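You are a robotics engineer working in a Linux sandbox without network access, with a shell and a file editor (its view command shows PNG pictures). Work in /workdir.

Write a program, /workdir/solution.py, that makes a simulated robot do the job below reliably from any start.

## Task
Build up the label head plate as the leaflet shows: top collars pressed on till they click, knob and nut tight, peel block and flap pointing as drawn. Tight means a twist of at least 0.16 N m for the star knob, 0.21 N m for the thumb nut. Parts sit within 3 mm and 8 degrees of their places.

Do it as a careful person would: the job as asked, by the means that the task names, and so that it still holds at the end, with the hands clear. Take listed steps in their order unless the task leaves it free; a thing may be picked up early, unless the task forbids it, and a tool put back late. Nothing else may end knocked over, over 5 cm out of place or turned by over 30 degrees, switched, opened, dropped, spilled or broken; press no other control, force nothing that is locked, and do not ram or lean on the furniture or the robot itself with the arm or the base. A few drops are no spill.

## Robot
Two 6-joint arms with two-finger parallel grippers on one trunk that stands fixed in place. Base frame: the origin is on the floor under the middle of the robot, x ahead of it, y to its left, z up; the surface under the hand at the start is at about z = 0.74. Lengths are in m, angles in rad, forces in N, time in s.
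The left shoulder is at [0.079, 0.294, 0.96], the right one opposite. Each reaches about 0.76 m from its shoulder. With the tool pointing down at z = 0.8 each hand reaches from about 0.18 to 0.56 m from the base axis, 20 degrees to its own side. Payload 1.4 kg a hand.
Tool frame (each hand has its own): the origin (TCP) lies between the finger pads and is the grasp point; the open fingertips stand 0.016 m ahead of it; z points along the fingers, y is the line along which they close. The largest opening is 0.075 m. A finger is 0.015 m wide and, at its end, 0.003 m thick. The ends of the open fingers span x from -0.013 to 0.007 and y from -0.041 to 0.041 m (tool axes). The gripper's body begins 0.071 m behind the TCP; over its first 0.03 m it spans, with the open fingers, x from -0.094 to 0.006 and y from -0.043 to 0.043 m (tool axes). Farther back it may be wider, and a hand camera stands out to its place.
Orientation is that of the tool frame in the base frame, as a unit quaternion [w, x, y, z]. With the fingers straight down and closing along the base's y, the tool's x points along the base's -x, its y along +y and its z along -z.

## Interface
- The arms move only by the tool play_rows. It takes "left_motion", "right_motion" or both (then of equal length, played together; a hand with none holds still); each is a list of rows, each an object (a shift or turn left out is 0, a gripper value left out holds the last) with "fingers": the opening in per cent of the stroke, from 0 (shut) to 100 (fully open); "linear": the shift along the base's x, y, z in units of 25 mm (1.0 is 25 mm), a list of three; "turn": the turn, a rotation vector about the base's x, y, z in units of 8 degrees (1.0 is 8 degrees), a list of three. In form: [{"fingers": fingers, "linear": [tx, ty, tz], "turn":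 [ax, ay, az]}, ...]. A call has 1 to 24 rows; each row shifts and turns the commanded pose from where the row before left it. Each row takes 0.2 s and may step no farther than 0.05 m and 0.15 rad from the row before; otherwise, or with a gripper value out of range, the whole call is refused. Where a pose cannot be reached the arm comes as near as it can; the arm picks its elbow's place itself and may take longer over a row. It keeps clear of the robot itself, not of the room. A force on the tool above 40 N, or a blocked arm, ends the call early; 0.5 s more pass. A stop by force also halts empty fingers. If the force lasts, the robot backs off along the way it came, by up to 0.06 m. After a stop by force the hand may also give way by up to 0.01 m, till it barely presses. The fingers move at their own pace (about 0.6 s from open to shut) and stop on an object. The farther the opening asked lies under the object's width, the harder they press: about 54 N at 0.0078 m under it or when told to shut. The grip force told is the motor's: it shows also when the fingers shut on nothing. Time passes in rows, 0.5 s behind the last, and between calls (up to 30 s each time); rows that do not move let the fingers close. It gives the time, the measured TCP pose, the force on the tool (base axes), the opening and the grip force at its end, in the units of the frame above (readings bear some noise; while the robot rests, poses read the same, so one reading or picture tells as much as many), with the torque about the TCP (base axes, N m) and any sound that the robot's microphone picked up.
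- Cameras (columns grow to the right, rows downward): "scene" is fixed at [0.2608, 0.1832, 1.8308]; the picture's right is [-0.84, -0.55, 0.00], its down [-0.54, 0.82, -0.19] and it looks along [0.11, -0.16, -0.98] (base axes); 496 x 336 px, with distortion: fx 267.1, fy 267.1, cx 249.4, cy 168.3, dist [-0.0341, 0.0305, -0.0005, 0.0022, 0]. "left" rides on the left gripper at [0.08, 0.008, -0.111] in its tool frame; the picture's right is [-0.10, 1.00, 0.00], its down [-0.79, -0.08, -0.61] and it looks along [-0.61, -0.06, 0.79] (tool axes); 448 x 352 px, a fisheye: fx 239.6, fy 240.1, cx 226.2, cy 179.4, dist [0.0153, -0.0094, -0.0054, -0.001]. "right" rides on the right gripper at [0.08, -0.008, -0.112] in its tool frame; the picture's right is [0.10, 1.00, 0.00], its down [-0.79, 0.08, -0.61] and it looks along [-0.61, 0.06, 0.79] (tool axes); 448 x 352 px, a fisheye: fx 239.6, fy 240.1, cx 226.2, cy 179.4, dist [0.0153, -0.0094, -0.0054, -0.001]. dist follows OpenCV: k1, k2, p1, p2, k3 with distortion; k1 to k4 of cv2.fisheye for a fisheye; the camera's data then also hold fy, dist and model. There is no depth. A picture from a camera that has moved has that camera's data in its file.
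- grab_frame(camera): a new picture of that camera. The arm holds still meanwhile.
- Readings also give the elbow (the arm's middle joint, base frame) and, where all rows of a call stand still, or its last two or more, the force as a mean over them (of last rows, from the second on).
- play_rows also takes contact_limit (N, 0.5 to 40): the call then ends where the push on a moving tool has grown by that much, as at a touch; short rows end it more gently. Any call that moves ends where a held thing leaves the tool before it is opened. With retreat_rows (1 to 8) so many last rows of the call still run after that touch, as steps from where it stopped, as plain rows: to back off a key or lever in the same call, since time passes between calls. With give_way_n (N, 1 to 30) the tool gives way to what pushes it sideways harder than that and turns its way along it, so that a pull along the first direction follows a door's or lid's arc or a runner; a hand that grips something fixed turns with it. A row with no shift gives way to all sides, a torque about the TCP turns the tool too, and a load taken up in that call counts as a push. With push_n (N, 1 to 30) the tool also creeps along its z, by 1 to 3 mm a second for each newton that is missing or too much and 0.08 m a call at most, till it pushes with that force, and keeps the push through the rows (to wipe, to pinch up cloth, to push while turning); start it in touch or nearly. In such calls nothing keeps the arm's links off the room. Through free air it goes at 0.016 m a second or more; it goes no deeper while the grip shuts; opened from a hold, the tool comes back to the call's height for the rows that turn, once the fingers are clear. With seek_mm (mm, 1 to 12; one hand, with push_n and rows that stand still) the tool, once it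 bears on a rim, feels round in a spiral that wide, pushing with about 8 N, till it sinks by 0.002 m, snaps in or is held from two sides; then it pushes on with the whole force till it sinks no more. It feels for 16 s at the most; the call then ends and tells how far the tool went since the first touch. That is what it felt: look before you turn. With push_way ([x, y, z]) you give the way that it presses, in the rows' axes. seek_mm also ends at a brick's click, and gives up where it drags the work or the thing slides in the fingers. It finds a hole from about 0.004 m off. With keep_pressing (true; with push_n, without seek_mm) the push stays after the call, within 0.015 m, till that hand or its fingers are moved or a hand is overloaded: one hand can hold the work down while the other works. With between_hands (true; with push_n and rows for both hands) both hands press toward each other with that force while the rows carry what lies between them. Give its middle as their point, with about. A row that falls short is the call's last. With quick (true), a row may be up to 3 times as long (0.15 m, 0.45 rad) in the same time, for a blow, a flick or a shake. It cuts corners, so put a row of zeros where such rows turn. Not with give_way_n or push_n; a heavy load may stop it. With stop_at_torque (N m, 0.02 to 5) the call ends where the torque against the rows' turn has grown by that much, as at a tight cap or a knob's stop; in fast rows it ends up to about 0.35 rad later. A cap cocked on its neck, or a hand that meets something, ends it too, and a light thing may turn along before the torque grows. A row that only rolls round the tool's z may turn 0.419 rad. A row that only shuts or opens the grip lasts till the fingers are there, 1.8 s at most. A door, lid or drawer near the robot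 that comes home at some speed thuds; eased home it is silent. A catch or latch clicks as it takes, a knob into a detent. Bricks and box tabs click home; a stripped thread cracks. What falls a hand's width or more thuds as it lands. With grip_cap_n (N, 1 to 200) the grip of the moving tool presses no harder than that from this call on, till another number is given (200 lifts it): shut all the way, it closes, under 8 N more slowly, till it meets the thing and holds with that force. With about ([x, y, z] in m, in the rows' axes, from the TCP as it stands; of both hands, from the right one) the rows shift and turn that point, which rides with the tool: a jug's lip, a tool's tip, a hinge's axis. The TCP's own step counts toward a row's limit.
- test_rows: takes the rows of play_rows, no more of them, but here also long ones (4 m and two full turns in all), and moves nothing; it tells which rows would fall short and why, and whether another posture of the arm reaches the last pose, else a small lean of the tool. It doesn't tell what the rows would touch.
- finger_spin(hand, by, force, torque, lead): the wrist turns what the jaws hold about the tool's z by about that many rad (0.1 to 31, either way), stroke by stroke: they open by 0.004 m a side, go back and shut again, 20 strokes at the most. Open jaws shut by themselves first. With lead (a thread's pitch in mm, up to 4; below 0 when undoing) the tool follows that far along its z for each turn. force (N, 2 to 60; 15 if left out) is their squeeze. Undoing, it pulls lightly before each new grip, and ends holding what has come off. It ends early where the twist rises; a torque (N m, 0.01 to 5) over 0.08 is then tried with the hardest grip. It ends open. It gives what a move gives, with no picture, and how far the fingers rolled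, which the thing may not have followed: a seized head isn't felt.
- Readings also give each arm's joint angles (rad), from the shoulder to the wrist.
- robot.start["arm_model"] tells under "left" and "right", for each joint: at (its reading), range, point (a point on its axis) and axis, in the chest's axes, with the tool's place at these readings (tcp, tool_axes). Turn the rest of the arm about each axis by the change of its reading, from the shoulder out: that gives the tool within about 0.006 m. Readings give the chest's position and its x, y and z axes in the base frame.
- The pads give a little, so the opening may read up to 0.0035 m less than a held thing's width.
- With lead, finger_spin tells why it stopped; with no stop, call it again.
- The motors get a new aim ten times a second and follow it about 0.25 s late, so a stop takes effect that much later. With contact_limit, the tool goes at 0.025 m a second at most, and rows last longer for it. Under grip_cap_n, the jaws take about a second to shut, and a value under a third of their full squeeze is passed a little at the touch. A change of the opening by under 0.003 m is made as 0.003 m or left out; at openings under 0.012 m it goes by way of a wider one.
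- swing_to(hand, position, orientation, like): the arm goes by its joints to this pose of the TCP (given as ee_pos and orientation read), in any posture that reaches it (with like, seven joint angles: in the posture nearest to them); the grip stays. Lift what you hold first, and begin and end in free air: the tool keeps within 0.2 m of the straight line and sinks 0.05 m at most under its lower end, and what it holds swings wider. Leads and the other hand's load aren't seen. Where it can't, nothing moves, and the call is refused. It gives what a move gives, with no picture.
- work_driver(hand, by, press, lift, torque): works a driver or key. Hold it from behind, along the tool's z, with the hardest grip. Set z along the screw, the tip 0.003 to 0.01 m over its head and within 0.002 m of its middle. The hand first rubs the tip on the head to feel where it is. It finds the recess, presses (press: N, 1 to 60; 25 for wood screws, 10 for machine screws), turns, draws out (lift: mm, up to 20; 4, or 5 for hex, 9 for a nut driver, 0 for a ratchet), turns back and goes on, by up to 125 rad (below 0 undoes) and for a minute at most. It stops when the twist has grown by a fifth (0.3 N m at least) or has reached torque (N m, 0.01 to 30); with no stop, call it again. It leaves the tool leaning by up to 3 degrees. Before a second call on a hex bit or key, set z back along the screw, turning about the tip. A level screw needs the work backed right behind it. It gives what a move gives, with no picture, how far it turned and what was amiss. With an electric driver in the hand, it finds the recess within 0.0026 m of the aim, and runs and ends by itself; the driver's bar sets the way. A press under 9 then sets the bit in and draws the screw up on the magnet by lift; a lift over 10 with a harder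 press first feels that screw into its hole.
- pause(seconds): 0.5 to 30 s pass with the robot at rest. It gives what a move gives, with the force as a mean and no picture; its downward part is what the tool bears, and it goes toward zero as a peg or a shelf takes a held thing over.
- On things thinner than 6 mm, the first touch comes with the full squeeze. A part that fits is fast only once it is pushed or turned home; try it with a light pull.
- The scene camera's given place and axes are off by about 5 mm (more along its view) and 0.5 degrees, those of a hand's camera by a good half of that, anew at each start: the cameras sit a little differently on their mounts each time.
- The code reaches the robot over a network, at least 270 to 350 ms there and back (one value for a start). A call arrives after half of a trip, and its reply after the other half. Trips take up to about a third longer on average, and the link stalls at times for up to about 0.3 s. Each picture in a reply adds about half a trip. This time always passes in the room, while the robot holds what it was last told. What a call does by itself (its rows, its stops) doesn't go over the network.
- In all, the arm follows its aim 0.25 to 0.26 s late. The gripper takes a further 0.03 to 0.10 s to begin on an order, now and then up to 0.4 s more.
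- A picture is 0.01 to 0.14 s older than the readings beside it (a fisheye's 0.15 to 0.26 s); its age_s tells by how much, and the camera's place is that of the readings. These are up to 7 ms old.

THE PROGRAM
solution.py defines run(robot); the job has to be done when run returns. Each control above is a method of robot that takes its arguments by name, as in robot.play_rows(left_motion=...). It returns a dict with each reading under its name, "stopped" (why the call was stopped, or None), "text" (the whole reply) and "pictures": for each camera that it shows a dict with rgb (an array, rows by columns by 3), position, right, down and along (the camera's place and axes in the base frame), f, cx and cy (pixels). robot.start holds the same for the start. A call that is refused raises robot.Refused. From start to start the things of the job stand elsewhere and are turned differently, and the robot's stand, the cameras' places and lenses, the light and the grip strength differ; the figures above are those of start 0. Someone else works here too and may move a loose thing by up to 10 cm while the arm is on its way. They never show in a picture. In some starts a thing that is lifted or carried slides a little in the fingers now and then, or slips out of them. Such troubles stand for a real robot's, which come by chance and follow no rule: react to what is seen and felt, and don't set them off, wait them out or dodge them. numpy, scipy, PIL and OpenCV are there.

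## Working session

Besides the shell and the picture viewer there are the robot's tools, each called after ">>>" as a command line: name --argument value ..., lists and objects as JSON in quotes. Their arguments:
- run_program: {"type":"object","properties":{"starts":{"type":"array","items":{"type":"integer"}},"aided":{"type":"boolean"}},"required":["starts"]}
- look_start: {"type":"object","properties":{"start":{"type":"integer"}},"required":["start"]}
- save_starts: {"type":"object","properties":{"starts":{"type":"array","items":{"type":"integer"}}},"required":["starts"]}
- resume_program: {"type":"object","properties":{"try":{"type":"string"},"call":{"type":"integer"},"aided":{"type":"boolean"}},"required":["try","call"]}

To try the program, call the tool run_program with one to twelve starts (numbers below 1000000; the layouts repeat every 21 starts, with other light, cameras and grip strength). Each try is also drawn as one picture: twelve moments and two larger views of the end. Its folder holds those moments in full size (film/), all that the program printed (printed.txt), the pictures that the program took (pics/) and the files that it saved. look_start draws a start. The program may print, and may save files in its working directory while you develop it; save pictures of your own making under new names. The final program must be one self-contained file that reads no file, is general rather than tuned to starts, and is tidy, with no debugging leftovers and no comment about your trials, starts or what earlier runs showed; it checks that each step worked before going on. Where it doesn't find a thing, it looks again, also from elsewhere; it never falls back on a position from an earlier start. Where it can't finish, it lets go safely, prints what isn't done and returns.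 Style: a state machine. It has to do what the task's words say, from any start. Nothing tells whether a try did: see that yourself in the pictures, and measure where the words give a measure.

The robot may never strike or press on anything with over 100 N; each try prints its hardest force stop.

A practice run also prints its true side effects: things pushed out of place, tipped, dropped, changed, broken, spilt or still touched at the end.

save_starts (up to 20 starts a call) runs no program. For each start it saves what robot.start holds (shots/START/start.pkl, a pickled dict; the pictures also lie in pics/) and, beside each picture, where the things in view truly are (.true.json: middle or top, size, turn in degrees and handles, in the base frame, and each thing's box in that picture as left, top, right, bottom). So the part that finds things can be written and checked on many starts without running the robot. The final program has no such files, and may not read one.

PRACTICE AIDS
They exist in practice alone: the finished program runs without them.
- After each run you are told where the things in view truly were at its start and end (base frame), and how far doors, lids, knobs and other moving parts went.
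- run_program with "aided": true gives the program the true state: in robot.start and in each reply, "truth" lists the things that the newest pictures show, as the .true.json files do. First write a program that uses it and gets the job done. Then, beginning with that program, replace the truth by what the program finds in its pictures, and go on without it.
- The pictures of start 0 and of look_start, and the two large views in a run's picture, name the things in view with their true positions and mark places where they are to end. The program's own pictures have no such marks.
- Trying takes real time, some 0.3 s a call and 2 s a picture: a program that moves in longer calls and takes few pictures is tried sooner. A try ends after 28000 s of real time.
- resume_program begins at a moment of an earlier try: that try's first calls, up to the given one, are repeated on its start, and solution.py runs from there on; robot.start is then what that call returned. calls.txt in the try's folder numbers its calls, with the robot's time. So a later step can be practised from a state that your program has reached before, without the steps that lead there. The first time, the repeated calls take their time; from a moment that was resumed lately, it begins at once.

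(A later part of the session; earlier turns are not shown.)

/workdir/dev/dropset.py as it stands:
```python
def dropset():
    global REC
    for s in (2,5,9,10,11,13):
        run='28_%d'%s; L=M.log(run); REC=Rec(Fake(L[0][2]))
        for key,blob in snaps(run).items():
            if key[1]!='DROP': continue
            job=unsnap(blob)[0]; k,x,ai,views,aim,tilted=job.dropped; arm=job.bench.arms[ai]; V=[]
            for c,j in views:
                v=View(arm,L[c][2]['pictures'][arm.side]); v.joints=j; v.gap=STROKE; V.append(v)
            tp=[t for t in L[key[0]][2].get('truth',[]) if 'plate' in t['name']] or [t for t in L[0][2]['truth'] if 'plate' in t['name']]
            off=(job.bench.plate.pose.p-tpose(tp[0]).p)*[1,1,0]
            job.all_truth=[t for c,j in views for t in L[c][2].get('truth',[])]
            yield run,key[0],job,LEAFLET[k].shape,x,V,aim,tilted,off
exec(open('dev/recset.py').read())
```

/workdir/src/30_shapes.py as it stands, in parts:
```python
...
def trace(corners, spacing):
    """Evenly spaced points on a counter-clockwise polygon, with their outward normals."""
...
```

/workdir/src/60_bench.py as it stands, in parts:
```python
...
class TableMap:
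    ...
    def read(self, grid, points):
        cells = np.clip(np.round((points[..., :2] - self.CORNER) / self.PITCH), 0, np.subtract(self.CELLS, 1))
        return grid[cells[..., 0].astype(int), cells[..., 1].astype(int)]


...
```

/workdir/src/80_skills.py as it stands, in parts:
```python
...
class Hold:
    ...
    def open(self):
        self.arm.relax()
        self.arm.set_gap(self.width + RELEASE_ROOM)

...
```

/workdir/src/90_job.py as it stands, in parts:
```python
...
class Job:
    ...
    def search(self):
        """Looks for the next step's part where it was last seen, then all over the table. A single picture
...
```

```bash
cd /workdir && cat src/90_job.py; cat build.sh; cat dev/e_rec.py; cat dev/e_all.py
```

```text
# ----------------------------------------------------------------------------------------------
# The job as a state machine: each state has a method of its name that returns the next state
# ----------------------------------------------------------------------------------------------

State = enum.Enum("State", "FIND_PLATE CALIBRATE SURVEY ARRANGE CHOOSE SEARCH PICK LIFT CARRY SET_DOWN INSERT SEAT "
                           "PRESS ENGAGE REGRIP TURN TIGHTEN RELEASE VERIFY LOST GIVE_UP FINISH")

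VISITS_PER_STEP = {State.FIND_PLATE: 40, State.ARRANGE: 30, State.CHOOSE: 24, State.SEARCH: 10, State.PICK: 20,
                   State.LIFT: 20, State.CARRY: 20, State.SET_DOWN: 10, State.INSERT: 40, State.SEAT: 20,
                   State.PRESS: 5, State.ENGAGE: 8, State.REGRIP: 45, State.TURN: 45, State.TIGHTEN: 30}
SEARCH_TURNS = [-25, 0, 25]
# Attempts with one hold: how far aside they aim (mm), how wide they circle (mm), how hard they push (N).
FEELS = [(0, 1.2, 0), (0, 1.8, 1.5), (1.6, 1.8, 1.5), (1.8, 2.0, 1.5), (2.0, 2.2, 2), (2.5, 2.4, 2), (2.5, 3, 3)]
MOST_PULLS = 10
SWEEP = [(30, 0.48), (55, 0.5), (45, 0.3), (0, 0.27), (5, 0.48), (-25, 0.48), (-45, 0.33)]
PLATE_VIEWS = [(0.32, 0, 0), (0.27, 55, 0), (0.27, -55, 0), (0.25, 0, 20), (0.26, 0, -10)]


class Job:
    def __init__(self, robot):
        self.robot = robot
        self.bench = Bench(robot)
        self.steps = list(LEAFLET)
        self.visits = collections.Counter()
        self.surveyed = self.plate_trusted = False
        self.pulls = 0
        self.arranged_at = None
        self.last_seen = None
        self.grasp = self.hold = None
        self.shunned = []
        self.thread_height = 0.0

    @property
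    def step(self):
        return self.steps[0]

    def run(self, state=State.FIND_PLATE):
        while state is not State.FINISH:
            self.visits[state] += 1
            if state is not State.GIVE_UP and self.visits[state] > VISITS_PER_STEP.get(state, 12):
                state = State.GIVE_UP
            try:
                state = getattr(self, state.name.lower())()
            except self.robot.Refused as refusal:
                print("refused:", refusal)
                state = State.FINISH if state is State.GIVE_UP else State.GIVE_UP
        self.finish()

    def sweep(self):
        """Pictures of the table from place to place, with the points that they aim at."""
        for arm in self.bench.arms:
            for angle, radius in SWEEP:
                point = arm.base + radius * direction(arm.inward * angle * DEG) + UP * TABLE
                view = self.bench.look_at(arm, point)
                if view:
                    yield view, point

    def find_plate(self):
        bench, plate = self.bench, self.bench.plate
        arms = sorted(bench.arms, key=lambda arm: arm.radius(plate.pose.p)) if plate.found else []
        views = itertools.chain((bench.look_at(arm, plate.pose.p) for arm in ([self.hold.arm] if self.hold else arms)),
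                                (view for view, _ in self.sweep()))
        if not any(view and view.seen[plate] for view in views):
            return State.FIND_PLATE if self.visits[State.FIND_PLATE] < 2 else State.GIVE_UP
        if self.hold:
            self.plate_trusted = True
            return State.CARRY
        return State.ARRANGE if self.surveyed else State.CALIBRATE

    def calibrate(self):
        """Looks at the plate from many sides, which tells how each arm's readings are off."""
        bench = self.bench
        for arm in sorted(bench.arms, key=lambda arm: arm.parked):
            views = [bench.look_at(arm, bench.plate.pose.p, distance, roll * DEG, tilt * DEG)
                     for distance, roll, tilt in PLATE_VIEWS]
            for view in views:
                if view and view.seen[bench.plate]:
                    bench.map.add(view)
        return State.CHOOSE if self.surveyed else State.SURVEY

    def survey(self):
        for view, point in self.sweep():
            self.bench.take_stock(view, point, 0.2)
        self.surveyed = True
        return State.ARRANGE

    def arrange(self):
        """Slides the plate to where the hands reach all of its posts."""
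        pull = self.pulls < MOST_PULLS and best_pull(self.bench, self.steps, self.pulls >= MOST_PULLS - 2)
        if pull:
            self.pulls += 1
            drag_plate(self.bench, *pull)
            return State.FIND_PLATE
        moved, self.pulls, self.arranged_at = self.pulls, 0, self.bench.plate.pose
        return State.CALIBRATE if moved else State.CHOOSE

    def choose(self):
        """Picks the part and the grasp for the next step; failing that, one for moving the part nearer."""
        bench, parts = self.bench, self.bench.loose(self.step.shape)
        if np.abs(bench.plate.pose.apply(PLATE.corners) - self.arranged_at.apply(PLATE.corners)).max() > 25 * MM:
            return State.ARRANGE
        options = [(200 + cost, grasp) for part in parts for cost, grasp in grasps(bench, part, part.pose)[:1]]
        options += [best_grasp(bench, part, part.pose, self.step, self.shunned) for part in parts if part.pose.lean < TIPPED]
        options = [(cost + 300 * (bench.stands(grasp.part) and not bench.on_plate(grasp.origin.p)), grasp)
                   for cost, grasp in options if grasp]
        self.grasp = min(options, key=lambda option: option[0], default=(0, None))[1]
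        return State.PICK if self.grasp else State.SEARCH

    def search(self):
        """Looks for the next step's part where it was last seen, then all over the table. A single picture
        does not tell which way up a part lies, so at first it only counts where that makes no difference."""
        bench, shape, searches = self.bench, self.step.shape, self.visits[State.SEARCH]
        turn = SEARCH_TURNS[searches % len(SEARCH_TURNS)]
        for part in bench.loose(shape):
            part.found = bool(grasps(bench, part, part.pose))
        known = len(bench.loose(shape))
        if self.last_seen is not None and bench.recover(self.step, self.last_seen, turn):
            return State.CHOOSE
        for view, point in self.sweep():
            for _, pose in bench.strays([view], shape, point, 0.2)[:1]:
                bench.recover(self.step, at_height(pose.p[None], TABLE)[0], turn)
            if len(bench.loose(shape)) <= known and (shape.reversible or searches > 1):
                bench.take_stock(view, point, 0.2)
            if len(bench.loose(shape)) > known:
                break
        return State.CHOOSE

    def pick(self):
        bench, grasp, arm, expected = self.bench, self.grasp, self.grasp.arm, self.grasp.origin
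        self.last_seen = expected.apply(grasp.grip.point) * [1, 1, 0] + UP * TABLE
        bench.use(arm)
        arm.travel(grasp.tool.raised(APPROACH), grasp.opening)
        if bench.stands(grasp.part):
            bench.take_stock(bench.observe(arm), self.last_seen, 0.13)
            found = [part for part in bench.loose(self.step.shape) if np.linalg.norm(part.pose.p - expected.p) < 12 * MM
                     and (not part.shape.oblong or abs(wrap(part.pose.yaw - expected.yaw)) < 15 * DEG)]
            if not found:
                return State.CHOOSE
            grasp.part = found[0]
        else:
            bench.observe(arm, grasp.part)
        hold = Hold(bench, grasp, self.step)
        if self.approach() and hold.close():
            self.hold = hold
            return State.SEAT if hold.adopt_post() else State.LIFT
        self.shunned.append(grasp.heading)
        grasp.part.found = False
        arm.set_gap(grasp.opening)
        arm.slide(arm.pose.raised(APPROACH), 0.015)
        return State.SEARCH

    def approach(self):
        """Lowers the open fingers round the part, as long as it shows where it should be."""
        grasp, arm = self.grasp, self.grasp.arm
        for above in (22 * MM, 0.0):
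            arm.slide(grasp.tool.raised(above), 0.012)
            if self.bench.observe(arm, grasp.part).seen[grasp.part] is False:
                return False
        if np.linalg.norm(arm.pose.p - grasp.tool.p) > 2 * MM:
            arm.slide(grasp.tool)
        return True

    def lift(self):
        hold = self.hold
        hold.arm.slide(hold.arm.pose.raised(APPROACH), 0.015)
        if not hold.firm:
            return State.LOST
        self.bench.observe(hold.arm, hold.part)
        return State.SET_DOWN if hold.tipped else State.CARRY

    def carry(self):
        hold, arm, step = self.hold, self.hold.arm, self.step
        cost, yaw = best_placing(self.bench, arm, hold.part, hold.part.variable.value, step)
        if yaw is None:
            return State.SET_DOWN
        hold.yaw = yaw
        if step.twist:
            hold.yaw += min(hold.free_turn(1), 50 * DEG)
        arm.travel(hold.tool(hover_height(step)))
        if not hold.firm:
            return State.LOST
        trusted, self.plate_trusted = self.plate_trusted, False
        return State.INSERT if hold.look() or trusted else State.FIND_PLATE

    def set_down(self):
        """Leaves the part on the table, upright or nearer to it, where it can be taken in a better way."""
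        hold, arm, part = self.hold, self.hold.arm, self.hold.part
        pose = resting_pose(self.bench, arm, part, self.step, arm.gap, hold.tipped) or self.grasp.origin
        arm.travel(hold.tool_for(pose).raised(APPROACH))
        if not hold.firm:
            return State.LOST
        self.bench.observe(arm, part)
        arm.slide(hold.tool_for(pose).raised(-3 * MM), 0.008, heed=0.0)
        if not hold.firm:
            return State.LOST
        hold.open()
        part.put(Pose.level([*part.pose.p[:2], pose.p[2]], part.pose.yaw), spread(3, 0.4, 0.1, 3))
        part.found, self.hold, self.last_seen = not hold.tipped, None, at_height(pose.p[None], TABLE)[0]
        back = withdrawn(arm.target)
        arm.follow(line(arm.target, back, 0.006) + [back] + line(back, back.raised(APPROACH), 0.015))
        return State.CHOOSE if part.found else State.SEARCH

    def insert(self):
        """Threads the part onto each post that it meets; each new attempt feels about on another side."""
        hold, step = self.hold, self.step
        if hold.attempts == len(FEELS):
            return State.SET_DOWN
        offset, radius, push = FEELS[hold.attempts]
        aside = direction(2.4 * self.visits[State.INSERT]) * offset * MM
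        hold.attempts += 1
        for ceiling, top in zip([math.inf, *step.entries], step.entries):
            if hold.height < top - ENTERED:
                continue
            if ceiling > top + 15 * MM:
                hold.hover(top, aside)
            if not hold.firm:
                return State.LOST
            hold.wriggle(top + 3 * MM, top - 8 * MM, radius * MM, 5.0 if step.clicks else push, aside)
            if hold.height > top - ENTERED and step.rest < top - ENTERED:
                hold.touches(top - 0.5 * MM)
                return State.INSERT if hold.firm else State.LOST
        return State.SEAT

    def seat(self):
        """Slides the part down its post."""
        hold, step = self.hold, self.step
        if hold.height > step.rest + 3 * MM:
            hold.arm.slide(hold.tool(step.rest - 4 * MM), 0.004, heed=0.0)
        for push in (4.0, 9.0):
            if hold.height > step.rest + 2.5 * MM:
                hold.wriggle(step.rest, step.rest - 4 * MM, 1.5 * MM, push)
                hold.look()
        if not hold.firm:
            return State.LOST
        if hold.height > step.rest + 4 * MM:
            hold.arm.slide(hold.tool(hover_height(step)), 0.008)
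            return State.INSERT if hold.look() else State.FIND_PLATE
        return State.ENGAGE if step.twist else State.PRESS if step.clicks else State.RELEASE

    def press(self):
        hold = self.hold
        if hold.press():
            return State.RELEASE
        if not hold.firm:
            return State.LOST
        if self.visits[State.PRESS] > 1 and hold.resists_pull():
            return State.RELEASE
        hold.look()
        return State.PRESS

    def engage(self):
        """Starts the thread, and tries it with a light pull before the fingers let go."""
        hold, step = self.hold, self.step
        height = hold.height if hold.height < step.rest - 3 * MM else step.rest
        went = hold.screw(height - 4 * MM, hold.free_turn(-1))
        if hold.resists_pull():
            self.thread_height = max(step.seat, height - went / math.tau * THREAD_PITCH)
            return State.REGRIP
        if not hold.firm:
            return State.LOST
        hold.arm.slide(hold.tool(hover_height(step)), 0.008)
        return State.CARRY

    def regrip(self):
        """Lets go, stands the hand upright, turns it back, and takes the threaded part again."""
        bench, hold, arm, height = self.bench, self.hold, self.hold.arm, self.thread_height
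        hold.open()
        axis = bench.plate.pose @ self.step.on_plate(height, hold.yaw)
        point = axis.apply(hold.grip.point)
        hold.part.put(grip_at(point, arm.azimuth(point)).inverse() @ axis, np.zeros(6), arm)
        first, last = swing_of(arm, arm.target), hold.free_turn(1)
        way = line(arm.target, hold.tool(height, first))
        way += eased(lambda share: hold.tool(height, first + (last - first) * share))
        if arm.follow(way + way[-1:] * 3, heed=0.3):
            hold.yaw += last
        else:
            arm.travel(hold.tool(height + APPROACH))
            arm.slide(hold.tool(height), 0.008)
        bench.observe(arm, bench.plate)
        if np.linalg.norm(hold.tool(height).p - arm.pose.p) > 2.5 * MM:
            arm.slide(hold.tool(height), heed=0.3)
        arm.set_gap(0.0)
        return State.TURN if hold.firm else State.LOST

    def turn(self):
        hold = self.hold
        room = hold.free_turn(-1)
        went = hold.screw(self.thread_height, room)
        self.thread_height = max(self.step.seat, self.thread_height - went / math.tau * THREAD_PITCH)
        return State.TIGHTEN if went < room - 10 * DEG or abs(hold.arm.moment[2]) > SEATED_TWIST else State.REGRIP

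    def tighten(self):
        """Ends the turning once the part is near its seat and takes well over the twist that is asked.
        Such a twist higher up may be friction in the wrist, or else the part is lower than reckoned."""
        twist = self.hold.tighten()
        if twist > self.step.twist + 0.15:
            if self.thread_height < self.step.seat + 2.5 * MM:
                return State.RELEASE
            self.thread_height -= 0.5 * MM
        return State.TURN if twist < SEATED_TWIST and self.hold.free_turn(-1) > 45 * DEG else State.REGRIP

    def release(self):
        hold, step = self.hold, self.step
        hold.open()
        hold.part.put(step.on_plate(step.seat, hold.yaw), np.zeros(6), self.bench.plate)
        self.hold = None
        hold.arm.slide(hold.arm.pose.raised(hover_height(step) - step.seat + 15 * MM), 0.015)
        return State.VERIFY

    def verify(self):
        """Looks whether the part sits at its place, if need be from several sides."""
        bench, step, arm, part = self.bench, self.step, self.grasp.arm, self.grasp.part
        place = bench.plate.pose.apply(step.place + UP * step.seat)
        views = itertools.chain([bench.observe(arm, bench.plate)], (bench.look_at(arm, place, 0.22, roll * DEG, 15 * DEG)
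                                                      for roll in (45, -45, 0)))
        if any(view and bench.sits(view, part, step) for view in views):
            self.steps.pop(0)
            self.visits.clear()
            self.shunned, self.last_seen = [], None
            return State.CHOOSE if self.steps else State.FINISH
        part.found, part.parent, self.last_seen = False, None, place
        return State.SEARCH

    def lost(self):
        """The part has left the fingers."""
        arm, part, width = self.hold.arm, self.hold.part, self.hold.width
        self.last_seen = arm.pose.p * [1, 1, 0] + UP * TABLE
        part.found, part.parent, self.hold = False, None, None
        arm.travel(arm.pose.raised(max(0.0, TRAVEL_HEIGHT - arm.pose.p[2])), width + RELEASE_ROOM)
        return State.SEARCH

    def give_up(self):
        """Leaves a held part on its thread, or else on the table."""
        hold = self.hold
        if hold and hold.firm and not (hold.height < self.step.entries[0] - MM and self.visits[State.SEAT]):
            self.set_down()
        elif hold:
            hold.open()
        return State.FINISH

    def finish(self):
        for arm in self.bench.arms:
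            arm.park()
        if self.steps:
            print("not done:", ", ".join(step.shape.name for step in self.steps))


def run(robot):
    Job(robot).run()
#!/bin/sh
# build.sh final | dev | exp FILE | lib
cd /workdir
case $1 in
 final) cat src/*.py > solution.py;;
 dev) cat src/*.py dev/harness.py $2 > solution.py;;
 lib) cat src/*.py > tmp/sol.$$; mv tmp/sol.$$ tmp/sol.py;;
esac
ORDER = [3, 6, 11, 13, 14, 12, 9, 0, 10]
def main(r):
    job = Job(r); b = job.bench; st = State.FIND_PLATE
    while st is not State.CHOOSE: job.visits[st] += 1; st = getattr(job, st.name.lower())()
    rng = np.random.default_rng(int(abs(b.plate.pose.p[0]) * 1e5))
    def things(): return r.grab_frame(camera='scene')['truth']
    def until_carry(st):
        while st not in (State.CARRY, State.SEAT, State.GIVE_UP):
            job.visits[st] += 1
            if job.visits[st] > (5 if st is State.SEARCH else 8): return False
            st = getattr(job, st.name.lower())()
        return st is not State.GIVE_UP
    def nearest(p): return min((x for x in things() if SHN.get(x['name']) is job.step.shape), key=lambda x: np.linalg.norm(x['centre'] - p), default=None)
    for k in ORDER:
        job.steps = [LEAFLET[k]]; job.hold = job.last_seen = None; job.visits.clear(); job.shunned = []
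        if not until_carry(State.CHOOSE): continue
        h = job.hold; arm = h.arm; home = job.grasp.origin
        goal = b.plate.pose.apply(job.step.place); start = arm.pose
        for _ in range(80):
            p = start.p + (goal - start.p) * rng.uniform(0.15, 0.95); p[2] = TRAVEL_HEIGHT - 0.01
            t = Pose(start.R, p).turned(p, arm.azimuth(p) - arm.azimuth(start.p))
            t = t.nudged(np.r_[0, 0, 0, direction(rng.uniform(0, 6.3)) * rng.uniform(35, 60) * DEG])
            if arm.reaches(t) and arm.radius(p) < 0.5: break
        else: t = start.raised(TRAVEL_HEIGHT - start.p[2])
        arm.travel(t); at = arm.pose.p
        arm.set_gap(STROKE); r.pause(seconds=1.0); x = nearest(at); t0 = r.t; job.visits.clear()
        say('DROP', job.step.shape.name, 'from', at * 1e3, 'to', x and np.array(x['centre']) * 1e3, 'tilt', x and x['tilt'], 'on plate', x and bool(b.on_plate(np.array(x['centre']))))
        ok = until_carry(State.LOST); x = nearest(job.hold.arm.pose.p) if ok else None
        say('RESULT', job.step.shape.name, ok, x and x['tilt'], 'time', round(r.t - t0), 'setdowns', job.visits[State.SET_DOWN], 'searches', job.visits[State.SEARCH])
        if job.hold:
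            keep_ = resting_pose; globals()['resting_pose'] = lambda *a: None; job.grasp.origin = home
            if job.hold.tool_for(home) and job.hold.arm.reaches(job.hold.tool_for(home).raised(APPROACH)): job.set_down(); globals()['resting_pose'] = keep_
            else: globals()['resting_pose'] = keep_; job.set_down()
    job.steps = []; job.finish()
STOP_AT = 0
```

```bash
cd /workdir && grep -h "DROP\|RESULT" runs/035_start*/trace.txt | cut -c1-170; cat dev/harness.py; cat dev/tr.sh
```

```text
 191  435 DROP guide roller from [366.4  60.3 864.3] to [365.  91. 753.] tilt 0 on plate False
 226  516 RESULT guide roller True 1 time 81 setdowns 0 searches 1
 244  555 DROP clip-on collar from [491.7 166.8 864.1] to [558. 147. 753.] tilt 0 on plate False
 333  800 RESULT clip-on collar True 1 time 245 setdowns 1 searches 2
 358  851 DROP star knob from [ 427.8 -220.8  862.4] to [ 452. -196.  764.] tilt 0 on plate True
 394  938 RESULT star knob True 1 time 87 setdowns 0 searches 1
 419  988 DROP thumb nut from [ 413.5 -425.2  860. ] to [ 392. -407.  752.] tilt 180 on plate False
 479 1142 RESULT thumb nut True 179 time 155 setdowns 0 searches 2
 503 1190 DROP flap from [ 424.3 -295.5  864.9] to [ 441. -221.  757.] tilt 92 on plate False
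 710 1733 RESULT flap False None time 543 setdowns 5 searches 6
 733 1779 DROP peel block from [ 359.4 -264.7  858.8] to [ 379. -218.  767.] tilt 90 on plate True
 912 2350 RESULT peel block False None time 571 setdowns 1 searches 6
 931 2383 DROP drive roller from [ 430.7 -293.4  859.7] to [ 393. -271.  757.] tilt 180 on plate False
 962 2464 RESULT drive roller True 179 time 81 setdowns 0 searches 1
 986 2521 DROP flat collar from [398.8 132.1 863.1] to [427. 115. 750.] tilt 0 on plate False
1019 2606 RESULT flat collar True 179 time 85 setdowns 0 searches 1
1044 2660 DROP clamp disc from [ 506.1 -171.4  863.8] to [ 518. -187.  759.] tilt 0 on plate True
1114 2830 RESULT clamp disc True 1 time 170 setdowns 0 searches 2
 184  411 DROP guide roller from [445.3  72.7 865.7] to [461. 100. 756.] tilt 90 on plate False
 263  618 RESULT guide roller True 1 time 207 setdowns 1 searches 2
 282  661 DROP clip-on collar from [436.3  35.8 863.7] to [548.  27. 749.] tilt 180 on plate False
 498 1254 RESULT clip-on collar False None time 594 setdowns 5 searches 6
 513 1289 DROP star knob from [ 394.5 -347.2  864.5] to [ 429. -357.  762.] tilt 90 on plate False
 826 2326 RESULT star knob False None time 1037 setdowns 3 searches 6
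 844 2362 DROP thumb nut from [ 404.9 -331.5  858.4] to [ 445. -348.  758.] tilt 90 on plate False
 970 2678 RESULT thumb nut True 1 time 316 setdowns 1 searches 3
1027 2838 DROP flap from [ 365.7 -265.4  862.5] to [ 301. -274.  753.] tilt 0 on plate False
1062 2930 RESULT flap True 1 time 92 setdowns 0 searches 1
1093 3001 DROP peel block from [ 367.  -206.6  859.1] to [ 339. -208.  764.] tilt 180 on plate True
1292 3651 RESULT peel block False None time 650 setdowns 5 searches 6
1307 3683 DROP drive roller from [ 414.5 -304.6  862.2] to [ 225. -291.  762.] tilt 90 on plate False
1402 3920 RESULT drive roller True 179 time 237 setdowns 1 searches 2
1424 3974 DROP flat collar from [426.7  53.6 863.6] to [442.  31. 761.] tilt 0 on plate True
1458 4064 RESULT flat collar True 1 time 90 setdowns 0 searches 1
1482 4118 DROP clamp disc from [ 415.  -379.6  863.6] to [ 410. -422.  748.] tilt 0 on plate False
1532 4262 RESULT clamp disc True 1 time 144 setdowns 0 searches 1
 160  375 DROP guide roller from [420.8 130.9 862.3] to [501. 291. 757.] tilt 0 on plate False
 233  591 RESULT guide roller True 1 time 216 setdowns 0 searches 1
 254  633 DROP clip-on collar from [436.3 134.4 864.1] to [442. 145. 764.] tilt 0 on plate True
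 286  717 RESULT clip-on collar True 0 time 85 setdowns 0 searches 1
 308  770 DROP star knob from [ 421.1 -194.8  864.4] to [ 415. -205.  758.] tilt 90 on plate False
 384  966 RESULT star knob True 1 time 196 setdowns 1 searches 2
 408 1012 DROP thumb nut from [ 494.3 -285.9  863.4] to [ 482. -325.  752.] tilt 0 on plate False
 601 1496 RESULT thumb nut False None time 484 setdowns 4 searches 6
 621 1535 DROP flap from [ 390.4 -161.1  862.8] to [360. -30. 768.] tilt 180 on plate True
 669 1657 RESULT flap True 179 time 122 setdowns 0 searches 1
 693 1704 DROP peel block from [ 514.9 -314.8  872.5] to [ 503. -317.  753.] tilt 0 on plate False
 752 1929 RESULT peel block True 2 time 225 setdowns 0 searches 2
 774 1976 DROP drive roller from [ 419.  -194.3  860.8] to [ 475. -177.  762.] tilt 90 on plate False
 890 2262 RESULT drive roller True 179 time 286 setdowns 2 searches 3
 913 2314 DROP flat collar from [423.7 152.1 864.4] to [434. 142. 761.] tilt 0 on plate True
 943 2397 RESULT flat collar True 0 time 83 setdowns 0 searches 1
 970 2454 DROP clamp disc from [ 439.6 -298.2  862.7] to [ 478. -353.  748.] tilt 180 on plate False
1001 2536 RESULT clamp disc True 179 time 82 setdowns 0 searches 1
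 250  568 DROP guide roller from [412.7 190.7 861.4] to [464. 188. 752.] tilt 90 on plate False
 317  744 RESULT guide roller True 179 time 176 setdowns 1 searches 2
 343  797 DROP clip-on collar from [382.4 169.6 862.7] to None tilt None on plate None
 531 1326 RESULT clip-on collar False None time 530 setdowns 5 searches 6
 546 1363 DROP star knob from [ 452.7 -224.2  862.9] to None tilt None on plate None
 617 1554 RESULT star knob True None time 191 setdowns 1 searches 2
 637 1599 DROP thumb nut from [ 502.6 -205.   863.2] to None tilt None on plate None
 672 1688 RESULT thumb nut True None time 89 setdowns 0 searches 1
 698 1741 DROP flap from [ 380.8 -118.5  861.7] to None tilt None on plate None
 736 1837 RESULT flap True None time 96 setdowns 0 searches 1
 762 1896 DROP peel block from [ 444.8 -194.2  851.3] to None tilt None on plate None
 841 2160 RESULT peel block True None time 264 setdowns 1 searches 2
 864 2219 DROP drive roller from [ 424.1 -227.2  862. ] to None tilt None on plate None
 961 2474 RESULT drive roller True None time 255 setdowns 1 searches 2
1021 2626 DROP flat collar from [456.9 283.  863.2] to None tilt None on plate None
1110 2872 RESULT flat collar True None time 247 setdowns 1 searches 2
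1132 2926 DROP clamp disc from [ 470.4 -250.5  863.2] to None tilt None on plate None
1226 3182 RESULT clamp disc True None time 256 setdowns 1 searches 2


# ---- dev harness
import pickle, io, time, traceback, zlib, base64
np.set_printoptions(precision=1, suppress=True, linewidth=170)
FITS = []; SNAPS = {}; LINES = []
U = np.array([1e3, 1e3, 1e3, 57.3, 57.3, 57.3])
SHN = {'label head plate': PLATE, 'wipe-down flap': FLAP, **{s.name: s for s in GRIPS}}
class Rec:
    def __init__(s, robot):
        s.r = robot; s.log = [('start', {}, robot.start)]; s.start = robot.start; s.Refused = robot.Refused; s.truth = robot.start.get('truth'); s.t = 0; s.base = 0
    def __getattr__(s, n):
        f = getattr(s.r, n)
        def g(**k):
            r = f(**k); s.log.append((n, k, r)); s.t = r.get('t', s.t)
            if n == 'grab_frame': s.truth = r.get('truth')
            if r.get('stopped') and 'stop_at_torque' not in k: say('  STOPPED', r['stopped'][:150])
            for key in r:
                if 'out of reach' in key: say('  STOPPED short', str(r[key])[:110])
            if r.get('heard'): say('  heard', r['heard'])
            return r
        return g
    def save(s):
        pickle.dump(s.log, open('log.pkl', 'wb')); pickle.dump(FITS, open('fits.pkl', 'wb')); pickle.dump(SNAPS, open('snaps.pkl', 'wb'))
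        open('trace.txt', 'w').write('\n'.join(LINES) + '\n')
REC = None
def say(*a):
    LINES.append('%4d %4.0f ' % (REC.base + len(REC.log) - 1, REC.t) + ' '.join(str(x) for x in a))
def true_pose(t):
    sh = SHN[t['name']]; y = t['yaw'] * DEG; c = np.array(t['centre'], float)
    c[2] = PLATE_TOP if sh is PLATE else c[2] - sh.height / 2
    return Pose.level(c - direction(y) * {FLAP: .0193, PEEL_BLOCK: .0353}.get(sh, 0), y)
def err(th):
    c = [(true_pose(t), t) for t in (REC.truth or []) if SHN.get(t['name']) is th.shape]
    if not c: return ''
    p, t = min(c, key=lambda x: np.linalg.norm(x[0].p - th.pose.p))
    return 'err%s yaw%.1f lean%.0f/%s' % ((th.pose.p - p.p) * 1e3, wrap(th.pose.yaw - p.yaw, th.shape.period or 1e-9) / DEG, th.pose.lean / DEG, t.get('tilt'))
_fit = Fit.__init__; LASTFIT = {}
def _fit2(self, view, shape, *a, **k):
    _fit(self, view, shape, *a, **k); LASTFIT.setdefault(shape, []).append(self)
Fit.__init__ = _fit2
def keep(f):
    if f.count >= 12 and hasattr(f, 'edges'): FITS.append((REC.base + len(REC.log) - 1, f.shape.name, f.view.project(f.pose.apply(f.points)), f.edges, f.strong, f.quality))
def fs(sh):
    F = LASTFIT.get(sh, [])[:2]
    for f in F[-1:]: keep(f)
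    return '/'.join('n%d%s q%.2f s%.1f' % (f.count, '(%d)' % f.expected if f.expected > f.count + 3 else '', f.quality, f.surprise) + (' c%.1f' % f.colour_miss if sh is not PLATE and f.count >= 12 else '') for f in F)
def wrapm(cls, name, after):
    f = getattr(cls, name)
    def g(self, *a, **k):
        r = f(self, *a, **k); after(self, r, *a, **k); return r
    setattr(cls, name, g)
def _obs(b, v, arm, *things):
    say('  see', arm.side[0], ' | '.join('%s %s %s %s' % (t.shape.name[:5], str(s)[0], fs(t.shape), err(t)) for t, s in v.seen.items())); LASTFIT.clear()
wrapm(Bench, 'observe', _obs); FUSED = [0]
wrapm(Fit, 'fuse_into', lambda f, r, th: FUSED.__setitem__(0, th.variable.value.p[2]))
def _stock(b, r, v, c, rad):
    say('  stock', ' '.join(p.shape.name[:2] + p.shape.name[-2:] for p in b.loose()))
    if REC.truth:
        for p in b.loose():
            c = [np.linalg.norm((true_pose(t).p - p.pose.p)[:2]) for t in REC.truth if SHN.get(t['name']) is p.shape]
            if c and .03 < min(c) and np.linalg.norm((p.pose.p - v.camera.p)[:2]) < .2: say('    odd', p.shape.name, p.pose.p * 1e3, err(p))
    LASTFIT.clear()
wrapm(Bench, 'take_stock', _stock)
def _sits(b, r, v, part, step):
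    f = LASTFIT[part.shape][-1]; LASTFIT[part.shape] = [f]
    say('  sits', r, fs(part.shape), 'share %.2f' % f.share, 'z%.1f' % (FUSED[0] * 1e3 - step.seat * 1e3), err(part)); LASTFIT.clear()
wrapm(Bench, 'sits', _sits)
def _strays(b, r, views, shape, c, rad, *a):
    LASTFIT.clear(); say('  strays', len(views), ' '.join('%.2f%s l%.0f' % (q, p.apply(shape.middle) * 1e3, p.lean / DEG) for q, p in r[:2]))
wrapm(Bench, 'strays', _strays)
def rel(h):
    q = h.bench.plate.pose.inverse() @ h.part.pose
    return 'at%s lean%.1f yaw%.1f gap%.1f' % ((q.p - h.step.place) * 1e3, q.lean / DEG, wrap(q.yaw - h.yaw) / DEG, h.arm.gap * 1e3)
def frc(h):
    r = [x[2] for x in REC.log if x[0] != 'grab_frame'][-1]; return 'F%s M%.2f' % (np.array(r[h.arm.side + '_ft_force']), h.arm.moment[2])
for n in 'hover wriggle press screw resists_pull tighten touches'.split():
    wrapm(Hold, n, lambda h, r, *a, n=n, **k: say(' ', n, '' if r is None else round(float(r), 2), rel(h), frc(h)))
wrapm(Hold, 'close', lambda h, r: say('  close', r, 'gap%.1f' % (h.arm.gap * 1e3), h.part.variable.value.apply(h.grip.point) * 1e3 if r else ''))
_drag = drag_plate
def drag_plate(b, arm, h, sh):
    p = b.plate.pose; _drag(b, arm, h, sh); say('  drag', arm.side, h * 1e3, sh * 1e3, p.p * 1e3, round(p.yaw / DEG), '->', b.plate.pose.p * 1e3, round(b.plate.pose.yaw / DEG))
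SHARED = [PLATE, *GRIPS, *GRIPS.values(), *LEAFLET, *State]
class Pk(pickle.Pickler):
    def persistent_id(s, o):
        if o is REC: return 'robot'
        if type(o).__name__ in ('Shape', 'Grip', 'Step', 'State'): return next((i for i, x in enumerate(SHARED) if x is o), None)
    def reducer_override(s, o):
        if isinstance(o, type) and globals().get(o.__name__) is o: return eval, ('__import__("builtins")._G["%s"]' % o.__name__,)
        if type(o).__name__ == 'TableMap': return type(o), (), {'bare': o.bare}
        return NotImplemented
class Un(pickle.Unpickler):
    def persistent_load(s, i): return REC if i == 'robot' else SHARED[i]
import builtins; builtins._G = globals()
def snap(job, state):
    f = io.BytesIO(); Pk(f).dump((job, state)); return zlib.compress(f.getvalue())
def unsnap(b): return Un(io.BytesIO(zlib.decompress(b))).load()
DEPTH = [0]
def wrap_state(st):
    name = st.name.lower(); f = getattr(Job, name)
    def g(job):
        if st.name not in ('TURN', 'REGRIP') or job.visits[st] % 4 == 1:
            try: SNAPS[(REC.base + len(REC.log) - 1, st.name)] = snap(job, st)
            except Exception as e: say('snap failed', repr(e))
        x = ''
        if st is State.PICK: x = '%s tilt%.0f swing%.0f %s' % (job.grasp.arm.side, job.grasp.tilt / DEG, swing_of(job.grasp.arm, job.grasp.tool) / DEG, job.grasp.part.pose.p * 1e3)
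        say(st.name, job.step.shape.name if job.steps else '', job.visits[st], x); t = time.process_time()
        if st.name in ('GIVE_UP',) or (st.name == 'LOST' and not globals().get('ORDER')): print(LINES[-1])
        r = f(job)
        if time.process_time() - t > 8: say('  cpu %.0f' % (time.process_time() - t))
        if job.steps and len(job.steps) <= STOP_AT: return State.FINISH
        return r
    setattr(Job, name, g)
for st in State: wrap_state(st)
STOP_AT = 0; RESUME = None
def main(r):
    if RESUME:
        r.base, b = RESUME; job, st = unsnap(base64.b64decode(b)); job.visits[st] -= 1; job.run(st)
    else: Job(r).run()
def run(robot):
    global REC
    REC = Rec(robot); t = time.time()
    try: main(REC)
    except Exception: say(traceback.format_exc()); print('CRASH', LINES[-1][-200:])
    finally: REC.save(); print('calls', len(REC.log), 'pics', sum(x[0] == 'grab_frame' for x in REC.log), 't', REC.t, 'real %.0f' % (time.time() - t))
# tr.sh RUN_START from to
awk -v a=$2 -v b=$3 '$1>=a&&$1<=b' runs/$(printf %03d ${1%_*})_start${1#*_}/trace.txt | sed 's/  */ /g' | grep -v "${4:-XXXX}" | cut -c1-${5:-170}
```

```bash
cd /workdir && cat dev/lib.py dev/t_stray.py dev/recset.py; ls dev tmp | head -100; ls runs | tail -20; du -sh runs; df -h . | tail -1
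```

```text
import sys, os, pickle, glob, time, subprocess
sys.path[:0]=['/workdir']
import tools_m as M
exec(subprocess.check_output('cat /workdir/src/*.py'+('' if os.environ.get('BARE') else ' /workdir/dev/harness.py'),shell=True).decode())
np.set_printoptions(precision=2, suppress=True, linewidth=170)
class Fake:
    Refused=type('Refused',(Exception,),{})
    def __init__(s,start): s.start=start
SH={'label head plate':PLATE,'wipe-down flap':FLAP,**{s.name:s for s in GRIPS}}
def tpose(t):
    sh=SH[t['name']]; y=t['yaw']*DEG; c=np.array(t['centre'],float); c[2]=PLATE_TOP if sh is PLATE else t['foot_top_z'][0]
    c-=direction(y)*{FLAP:.0193,PEEL_BLOCK:.0353}.get(sh,0)
    return Pose.level(c,y)
def setview(arm,rep):
    pic=rep['pictures'][arm.side]; arm._take_reading(camera_pose(pic)@arm.nominal_mount.inverse()); return View(arm,pic)
def overlay(rgb,items,z=3,box=None):
    im=M.up(M.gam(rgb,0.7),z).copy()
    for px,ed,st in items:
        for p,e,s in zip(px,ed,st):
            cv2.circle(im,tuple(((p+.5)*z*16-8).astype(int)),24,(255,0,0),-1,shift=4)
            if s: cv2.circle(im,tuple(((e+.5)*z*16-8).astype(int)),18,(0,255,0),-1,shift=4)
    if box is not None: x,y,w=[int(v*z) for v in box]; im=np.pad(im,((w,w),(w,w),(0,0)))[y:y+2*w,x:x+2*w]
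    return im
def fitpx(f): return f.view.project(f.pose.apply(f.points)),f.edges,f.strong
def snaps(run): return pickle.load(open(M.rundir(run)+'/snaps.pkl','rb'))
def jobat(run,state=None,call=None,k=0):
    global REC
    REC=Rec(Fake(M.load(0))); S=snaps(run)
    key=[x for x in S if state in (None,x[1]) and call in (None,x[0])][k]
    return unsnap(S[key])[0]
def mapim(b,extra=()):
    m=b.map; im=np.zeros(TableMap.CELLS+(3,),np.uint8); im[m.bare]=(0,90,0)
    im=cv2.resize(np.ascontiguousarray(im[::-1,::-1][:,30:310]),None,fx=2,fy=2,interpolation=cv2.INTER_NEAREST)
    px=lambda P:np.int32(np.c_[(.7-P[:,1])*400,(.85-P[:,0])*400])
    for pose,col in [(b.plate.pose,(255,0,0)),*extra]:
        cv2.polylines(im,[px(pose.apply(PLATE.prisms[0].top))],True,col,1)
        for p in px(pose.apply(at_height(np.array(POSTS)*MM,0))): cv2.circle(im,tuple(p),2,col,-1)
    for p in b.loose(): cv2.circle(im,tuple(px(p.pose.p[None])[0]),3,(255,255,255),-1)
    return im
os_=__import__('os'); exec(open('dev/lib.py').read()); exec(open('dev/dropset.py').read())
Fit.__init__=_fit
part=int(sys.argv[1]); only=sys.argv[2:]; res=[]
for n,(run,c,job,sh,x,V,aim,tilted,off) in enumerate(dropset()):
    if n%2!=part or len(V)<3 or (only and not any(o in sh.name or o=='%s_%d'%(run[3:],c) for o in only)): continue
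    b=job.bench; t0=time.time(); R=b.strays(V[:3],sh,aim,0.13); tc=np.array(x['centre'])+off
    def d(p): return np.linalg.norm(p.apply(sh.middle)-tc)*1e3
    def le(p):
        a=p.lean/DEG; return min(abs(a-x['tilt']),abs(180-a-x['tilt']) if sh.reversible else 999)
    good=[r for r,p in R if d(p)<8 and le(p)<15]; bad=[(r,d(p),p.lean/DEG) for r,p in R if not(d(p)<8 and le(p)<15) and not any(t['name']==x['name'] and 15e-3<np.linalg.norm(t['centre']+off-tc) and np.linalg.norm(t['centre']+off-p.apply(sh.middle))<.012 for t in job.all_truth)]
    ok=bool(good) and (not bad or good[0]>bad[0][0])
    print('OK ' if ok else 'BAD',run[3:],c,sh.name[:5],x['tilt'],'%.2f d%.1f l%.0f'%(good[0],*[(d(p),le(p)) for r,p in R if r==good[0]][0]) if good else '-','| %.2f d%.0f l%.0f'%bad[0] if bad else '','%.0fs'%(time.time()-t0),flush=True)
# every SEARCH of runs with injected drops: the three views and the truth
def recset(runs=None):
    global REC
    import re
    for d in sorted(sum((glob.glob('runs/%03d_*'%n) for n in (runs or [29])),[])):
        run='%d_%s'%(int(d[5:8]),d.split('start')[1]); L=M.log(run); REC=Rec(Fake(L[0][2])); S=snaps(run)
        T=[l.split() for l in open(d+'/trace.txt')]
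        for n,w in enumerate(T):
            if len(w)<3 or w[2]!='SEARCH': continue
            c0=int(w[0]); rest=T[n+1:]; k=next((i for i,u in enumerate(rest) if u[2]=='strays' or u[2].isupper()),None)
            if k is None or rest[k][2]!='strays' or rest[k][3]!='3': continue
            calls=[int(u[0]) for u in rest[:k] if u[2]=='see']; side=rest[0][3]
            key=[x for x in S if x[0]==calls[-1] and x[1]=='CHOOSE']; first=[x for x in S if x==(c0,'SEARCH')]
            if not first: first=[max((x for x in S if x[0]<=c0 and x[1] in('CHOOSE','PICK','SEARCH')))]
            job=unsnap(S[first[0]])[0]; b=job.bench; sh=next(s for s in GRIPS if ' '.join(w[3:-1])==s.name); arm=b.arms[side=='l']
            V=[]
            for c in calls[-3:]:
                arm.gap=STROKE; arm.joints=arm.chain.solve(camera_pose(L[c][2]['pictures'][arm.side])@arm.nominal_mount.inverse())[0]; arm.play.value=arm.play.value*0
                V.append(View(arm,L[c][2]['pictures'][arm.side]))
            v=V[0]; ray=v.camera.R@SWEET_RAY; aim=v.camera.p+ray*(TABLE-v.camera.p[2])/ray[2]
            job.all_truth=[t for c in calls[-3:] for t in L[c][2].get('truth',[])]
            tp=[t for t in job.all_truth+L[c0].__getitem__(2).get('truth',[]) if 'plate' in t['name']]
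            off=(b.plate.pose.p-tpose(tp[0]).p)*[1,1,0] if tp else np.zeros(3)
            for p in b.loose(sh):
                if not any(SH.get(t['name']) is sh and np.linalg.norm(t['centre']+off-p.pose.apply(sh.middle))<.008 and t['tilt']<5 for t in job.all_truth): p.found=False
            cand=[t for t in job.all_truth if SH.get(t['name']) is sh and not any(np.linalg.norm(t['centre']+off-p.pose.apply(sh.middle))<.01 for p in b.loose(sh))]
            if not cand:
                for p in b.loose(sh):
                    if np.linalg.norm((p.pose.p-aim)[:2])<.03: p.found=False
                cand=[t for t in job.all_truth if SH.get(t['name']) is sh and np.linalg.norm((t['centre']-aim)[:2])<.04]
            if cand: yield run[0]+run[1]+'_'+run[3:],c0,job,sh,min(cand,key=lambda t:np.linalg.norm(t['centre']-aim)),V,aim,False,off
_old=dropset
def dropset():
    if os.environ.get('SET','ab').count('a'): yield from _old()
    if os.environ.get('SET','ab').count('b'): yield from recset([int(x) for x in os.environ.get('RUNS','29').split()])
def viewset():
    global REC
    for s in (1,6,7,11):
        run='30_%d'%s; L=M.log(run); REC=Rec(Fake(L[0][2]))
        for key,blob in snaps(run).items():
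            if key[1]!='DROP': continue
            job=unsnap(blob)[0]; k,x,ai,views,aim,off=job.dropped; arm=job.bench.arms[ai]; V=[]
            for cj in views:
                if cj: v=View(arm,L[cj[0]][2]['pictures'][arm.side]); v.joints=cj[1]; v.gap=STROKE
                V.append(cj and v)
            job.all_truth=[t for cj in views if cj for t in L[cj[0]][2].get('truth',[])]
            yield run,key[0],job,LEAFLET[k].shape,x,V,aim,False,off+np.zeros(3)
dev:
base.py
batch.py
batch2.py
bias.py
cal1.py
cal2.py
cal3.py
calls.py
dropset.py
e_all.py
e_body.py
e_cal.py
e_drop.py
e_rec.py
e_seek.py
e_survey.py
e_t.py
e_views.py
e_x.py
fing.py
harness.py
lib.py
ov.py
parts1.py
parts2.py
pf.py
posts.py
posts2.py
recset.py
replay.py
shapecal.py
short.py
snapset.py
sum.py
t_bias.py
t_block.py
t_body.py
t_body2.py
t_body3.py
t_ekf.py
t_hand.py
t_parts.py
t_pl.py
t_plan.py
t_plate.py
t_right.py
t_s2.py
t_s3.py
t_s4.py
t_s5.py
t_slide.py
t_slip.py
t_slip2.py
t_stray.py
tr.sh
ts.sh
ts2.sh
ts3.sh
v2.py
v3.py
v_stray.py
x_common.py

tmp:
a.png
a.py
b.png
c0.pkl
c1.pkl
c1.txt
c2.txt
c3.py
c3.txt
cal1.pkl
cal2.pkl
cal_clamp.png
cal_clip.png
cal_drive.png
cal_flap.png
cal_flat.png
cal_guide.png
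cal_peel.png
cal_star.png
cal_thumb.png
cams13.pkl
cams15.pkl
cams17.pkl
cams18.pkl
cams19.pkl
cams20.pkl
cams21.pkl
cams2233.pkl
cams2254.pkl
e.py
ed1.py
ed2.py
ed3.py
ed4.py
ed5.py
030_start7
031_start14
031_start15
031_start16
031_start17
031_start18
031_start19
032_start0
033_start12
033_start14
033_start3
033_start6
034_start23
034_start24
034_start26
034_start39
035_start10
035_start2
035_start5
035_start9
12G	runs
/dev/vda        252G   14G   68G  17% /
```

```bash
cd /workdir && python - <<'E'
import glob,re,collections
c=collections.Counter(); ex=[]
for f in sorted(glob.glob('runs/03[1-4]_*/trace.txt')):
    L=open(f).read().split('\n'); i=0
    for i,l in enumerate(L):
        if re.search(r'\d PICK',l):
            j=i+1; sees=[]
            while j<len(L) and ' close ' not in L[j] and not re.search(r'\d [A-Z_]{4,} ',L[j]):
                if ' see ' in L[j] and '|' in L[j]: sees.append(L[j].split('|')[1].split())
                j+=1
            s=''.join((x[1] if x[1] in 'TFN' else x[2]) for x in sees)
            c[s]+=1
            if 'F' in s: ex.append((f[5:17],l[:40],[' '.join(x[:9]) for x in sees]))
print(c)
for e in ex: print(e)
E
```

```text
Counter({'TT': 163, '': 5, 'FT': 3})
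('031_start14/', ' 707 1442 PICK clamp disc 1 right tilt0 ', ['clamp F n102 q0.49 s0.7 c0.4/n102 q0.39 s0.7 c0.4', 'clamp T n102 q0.56 s1.7 c0.6/n104 q0.60 s0.5 c0.6'])
('031_start15/', ' 512 1141 PICK clamp disc 1 right tilt0 ', ['clamp F n102 q0.41 s0.8 c0.2/n102 q0.46 s0.7 c0.2', 'clamp T n102 q0.76 s0.4 c0.3/n102 q0.45 s1.1 c0.3'])
('034_start39/', ' 539 1079 PICK clamp disc 1 right tilt0 ', ['clamp F n102 q0.43 s1.1 c0.4/n102 q0.48 s0.7 c0.4', 'clamp T n102 q0.65 s1.7 c0.5/n102 q0.66 s1.4 c0.5'])
```

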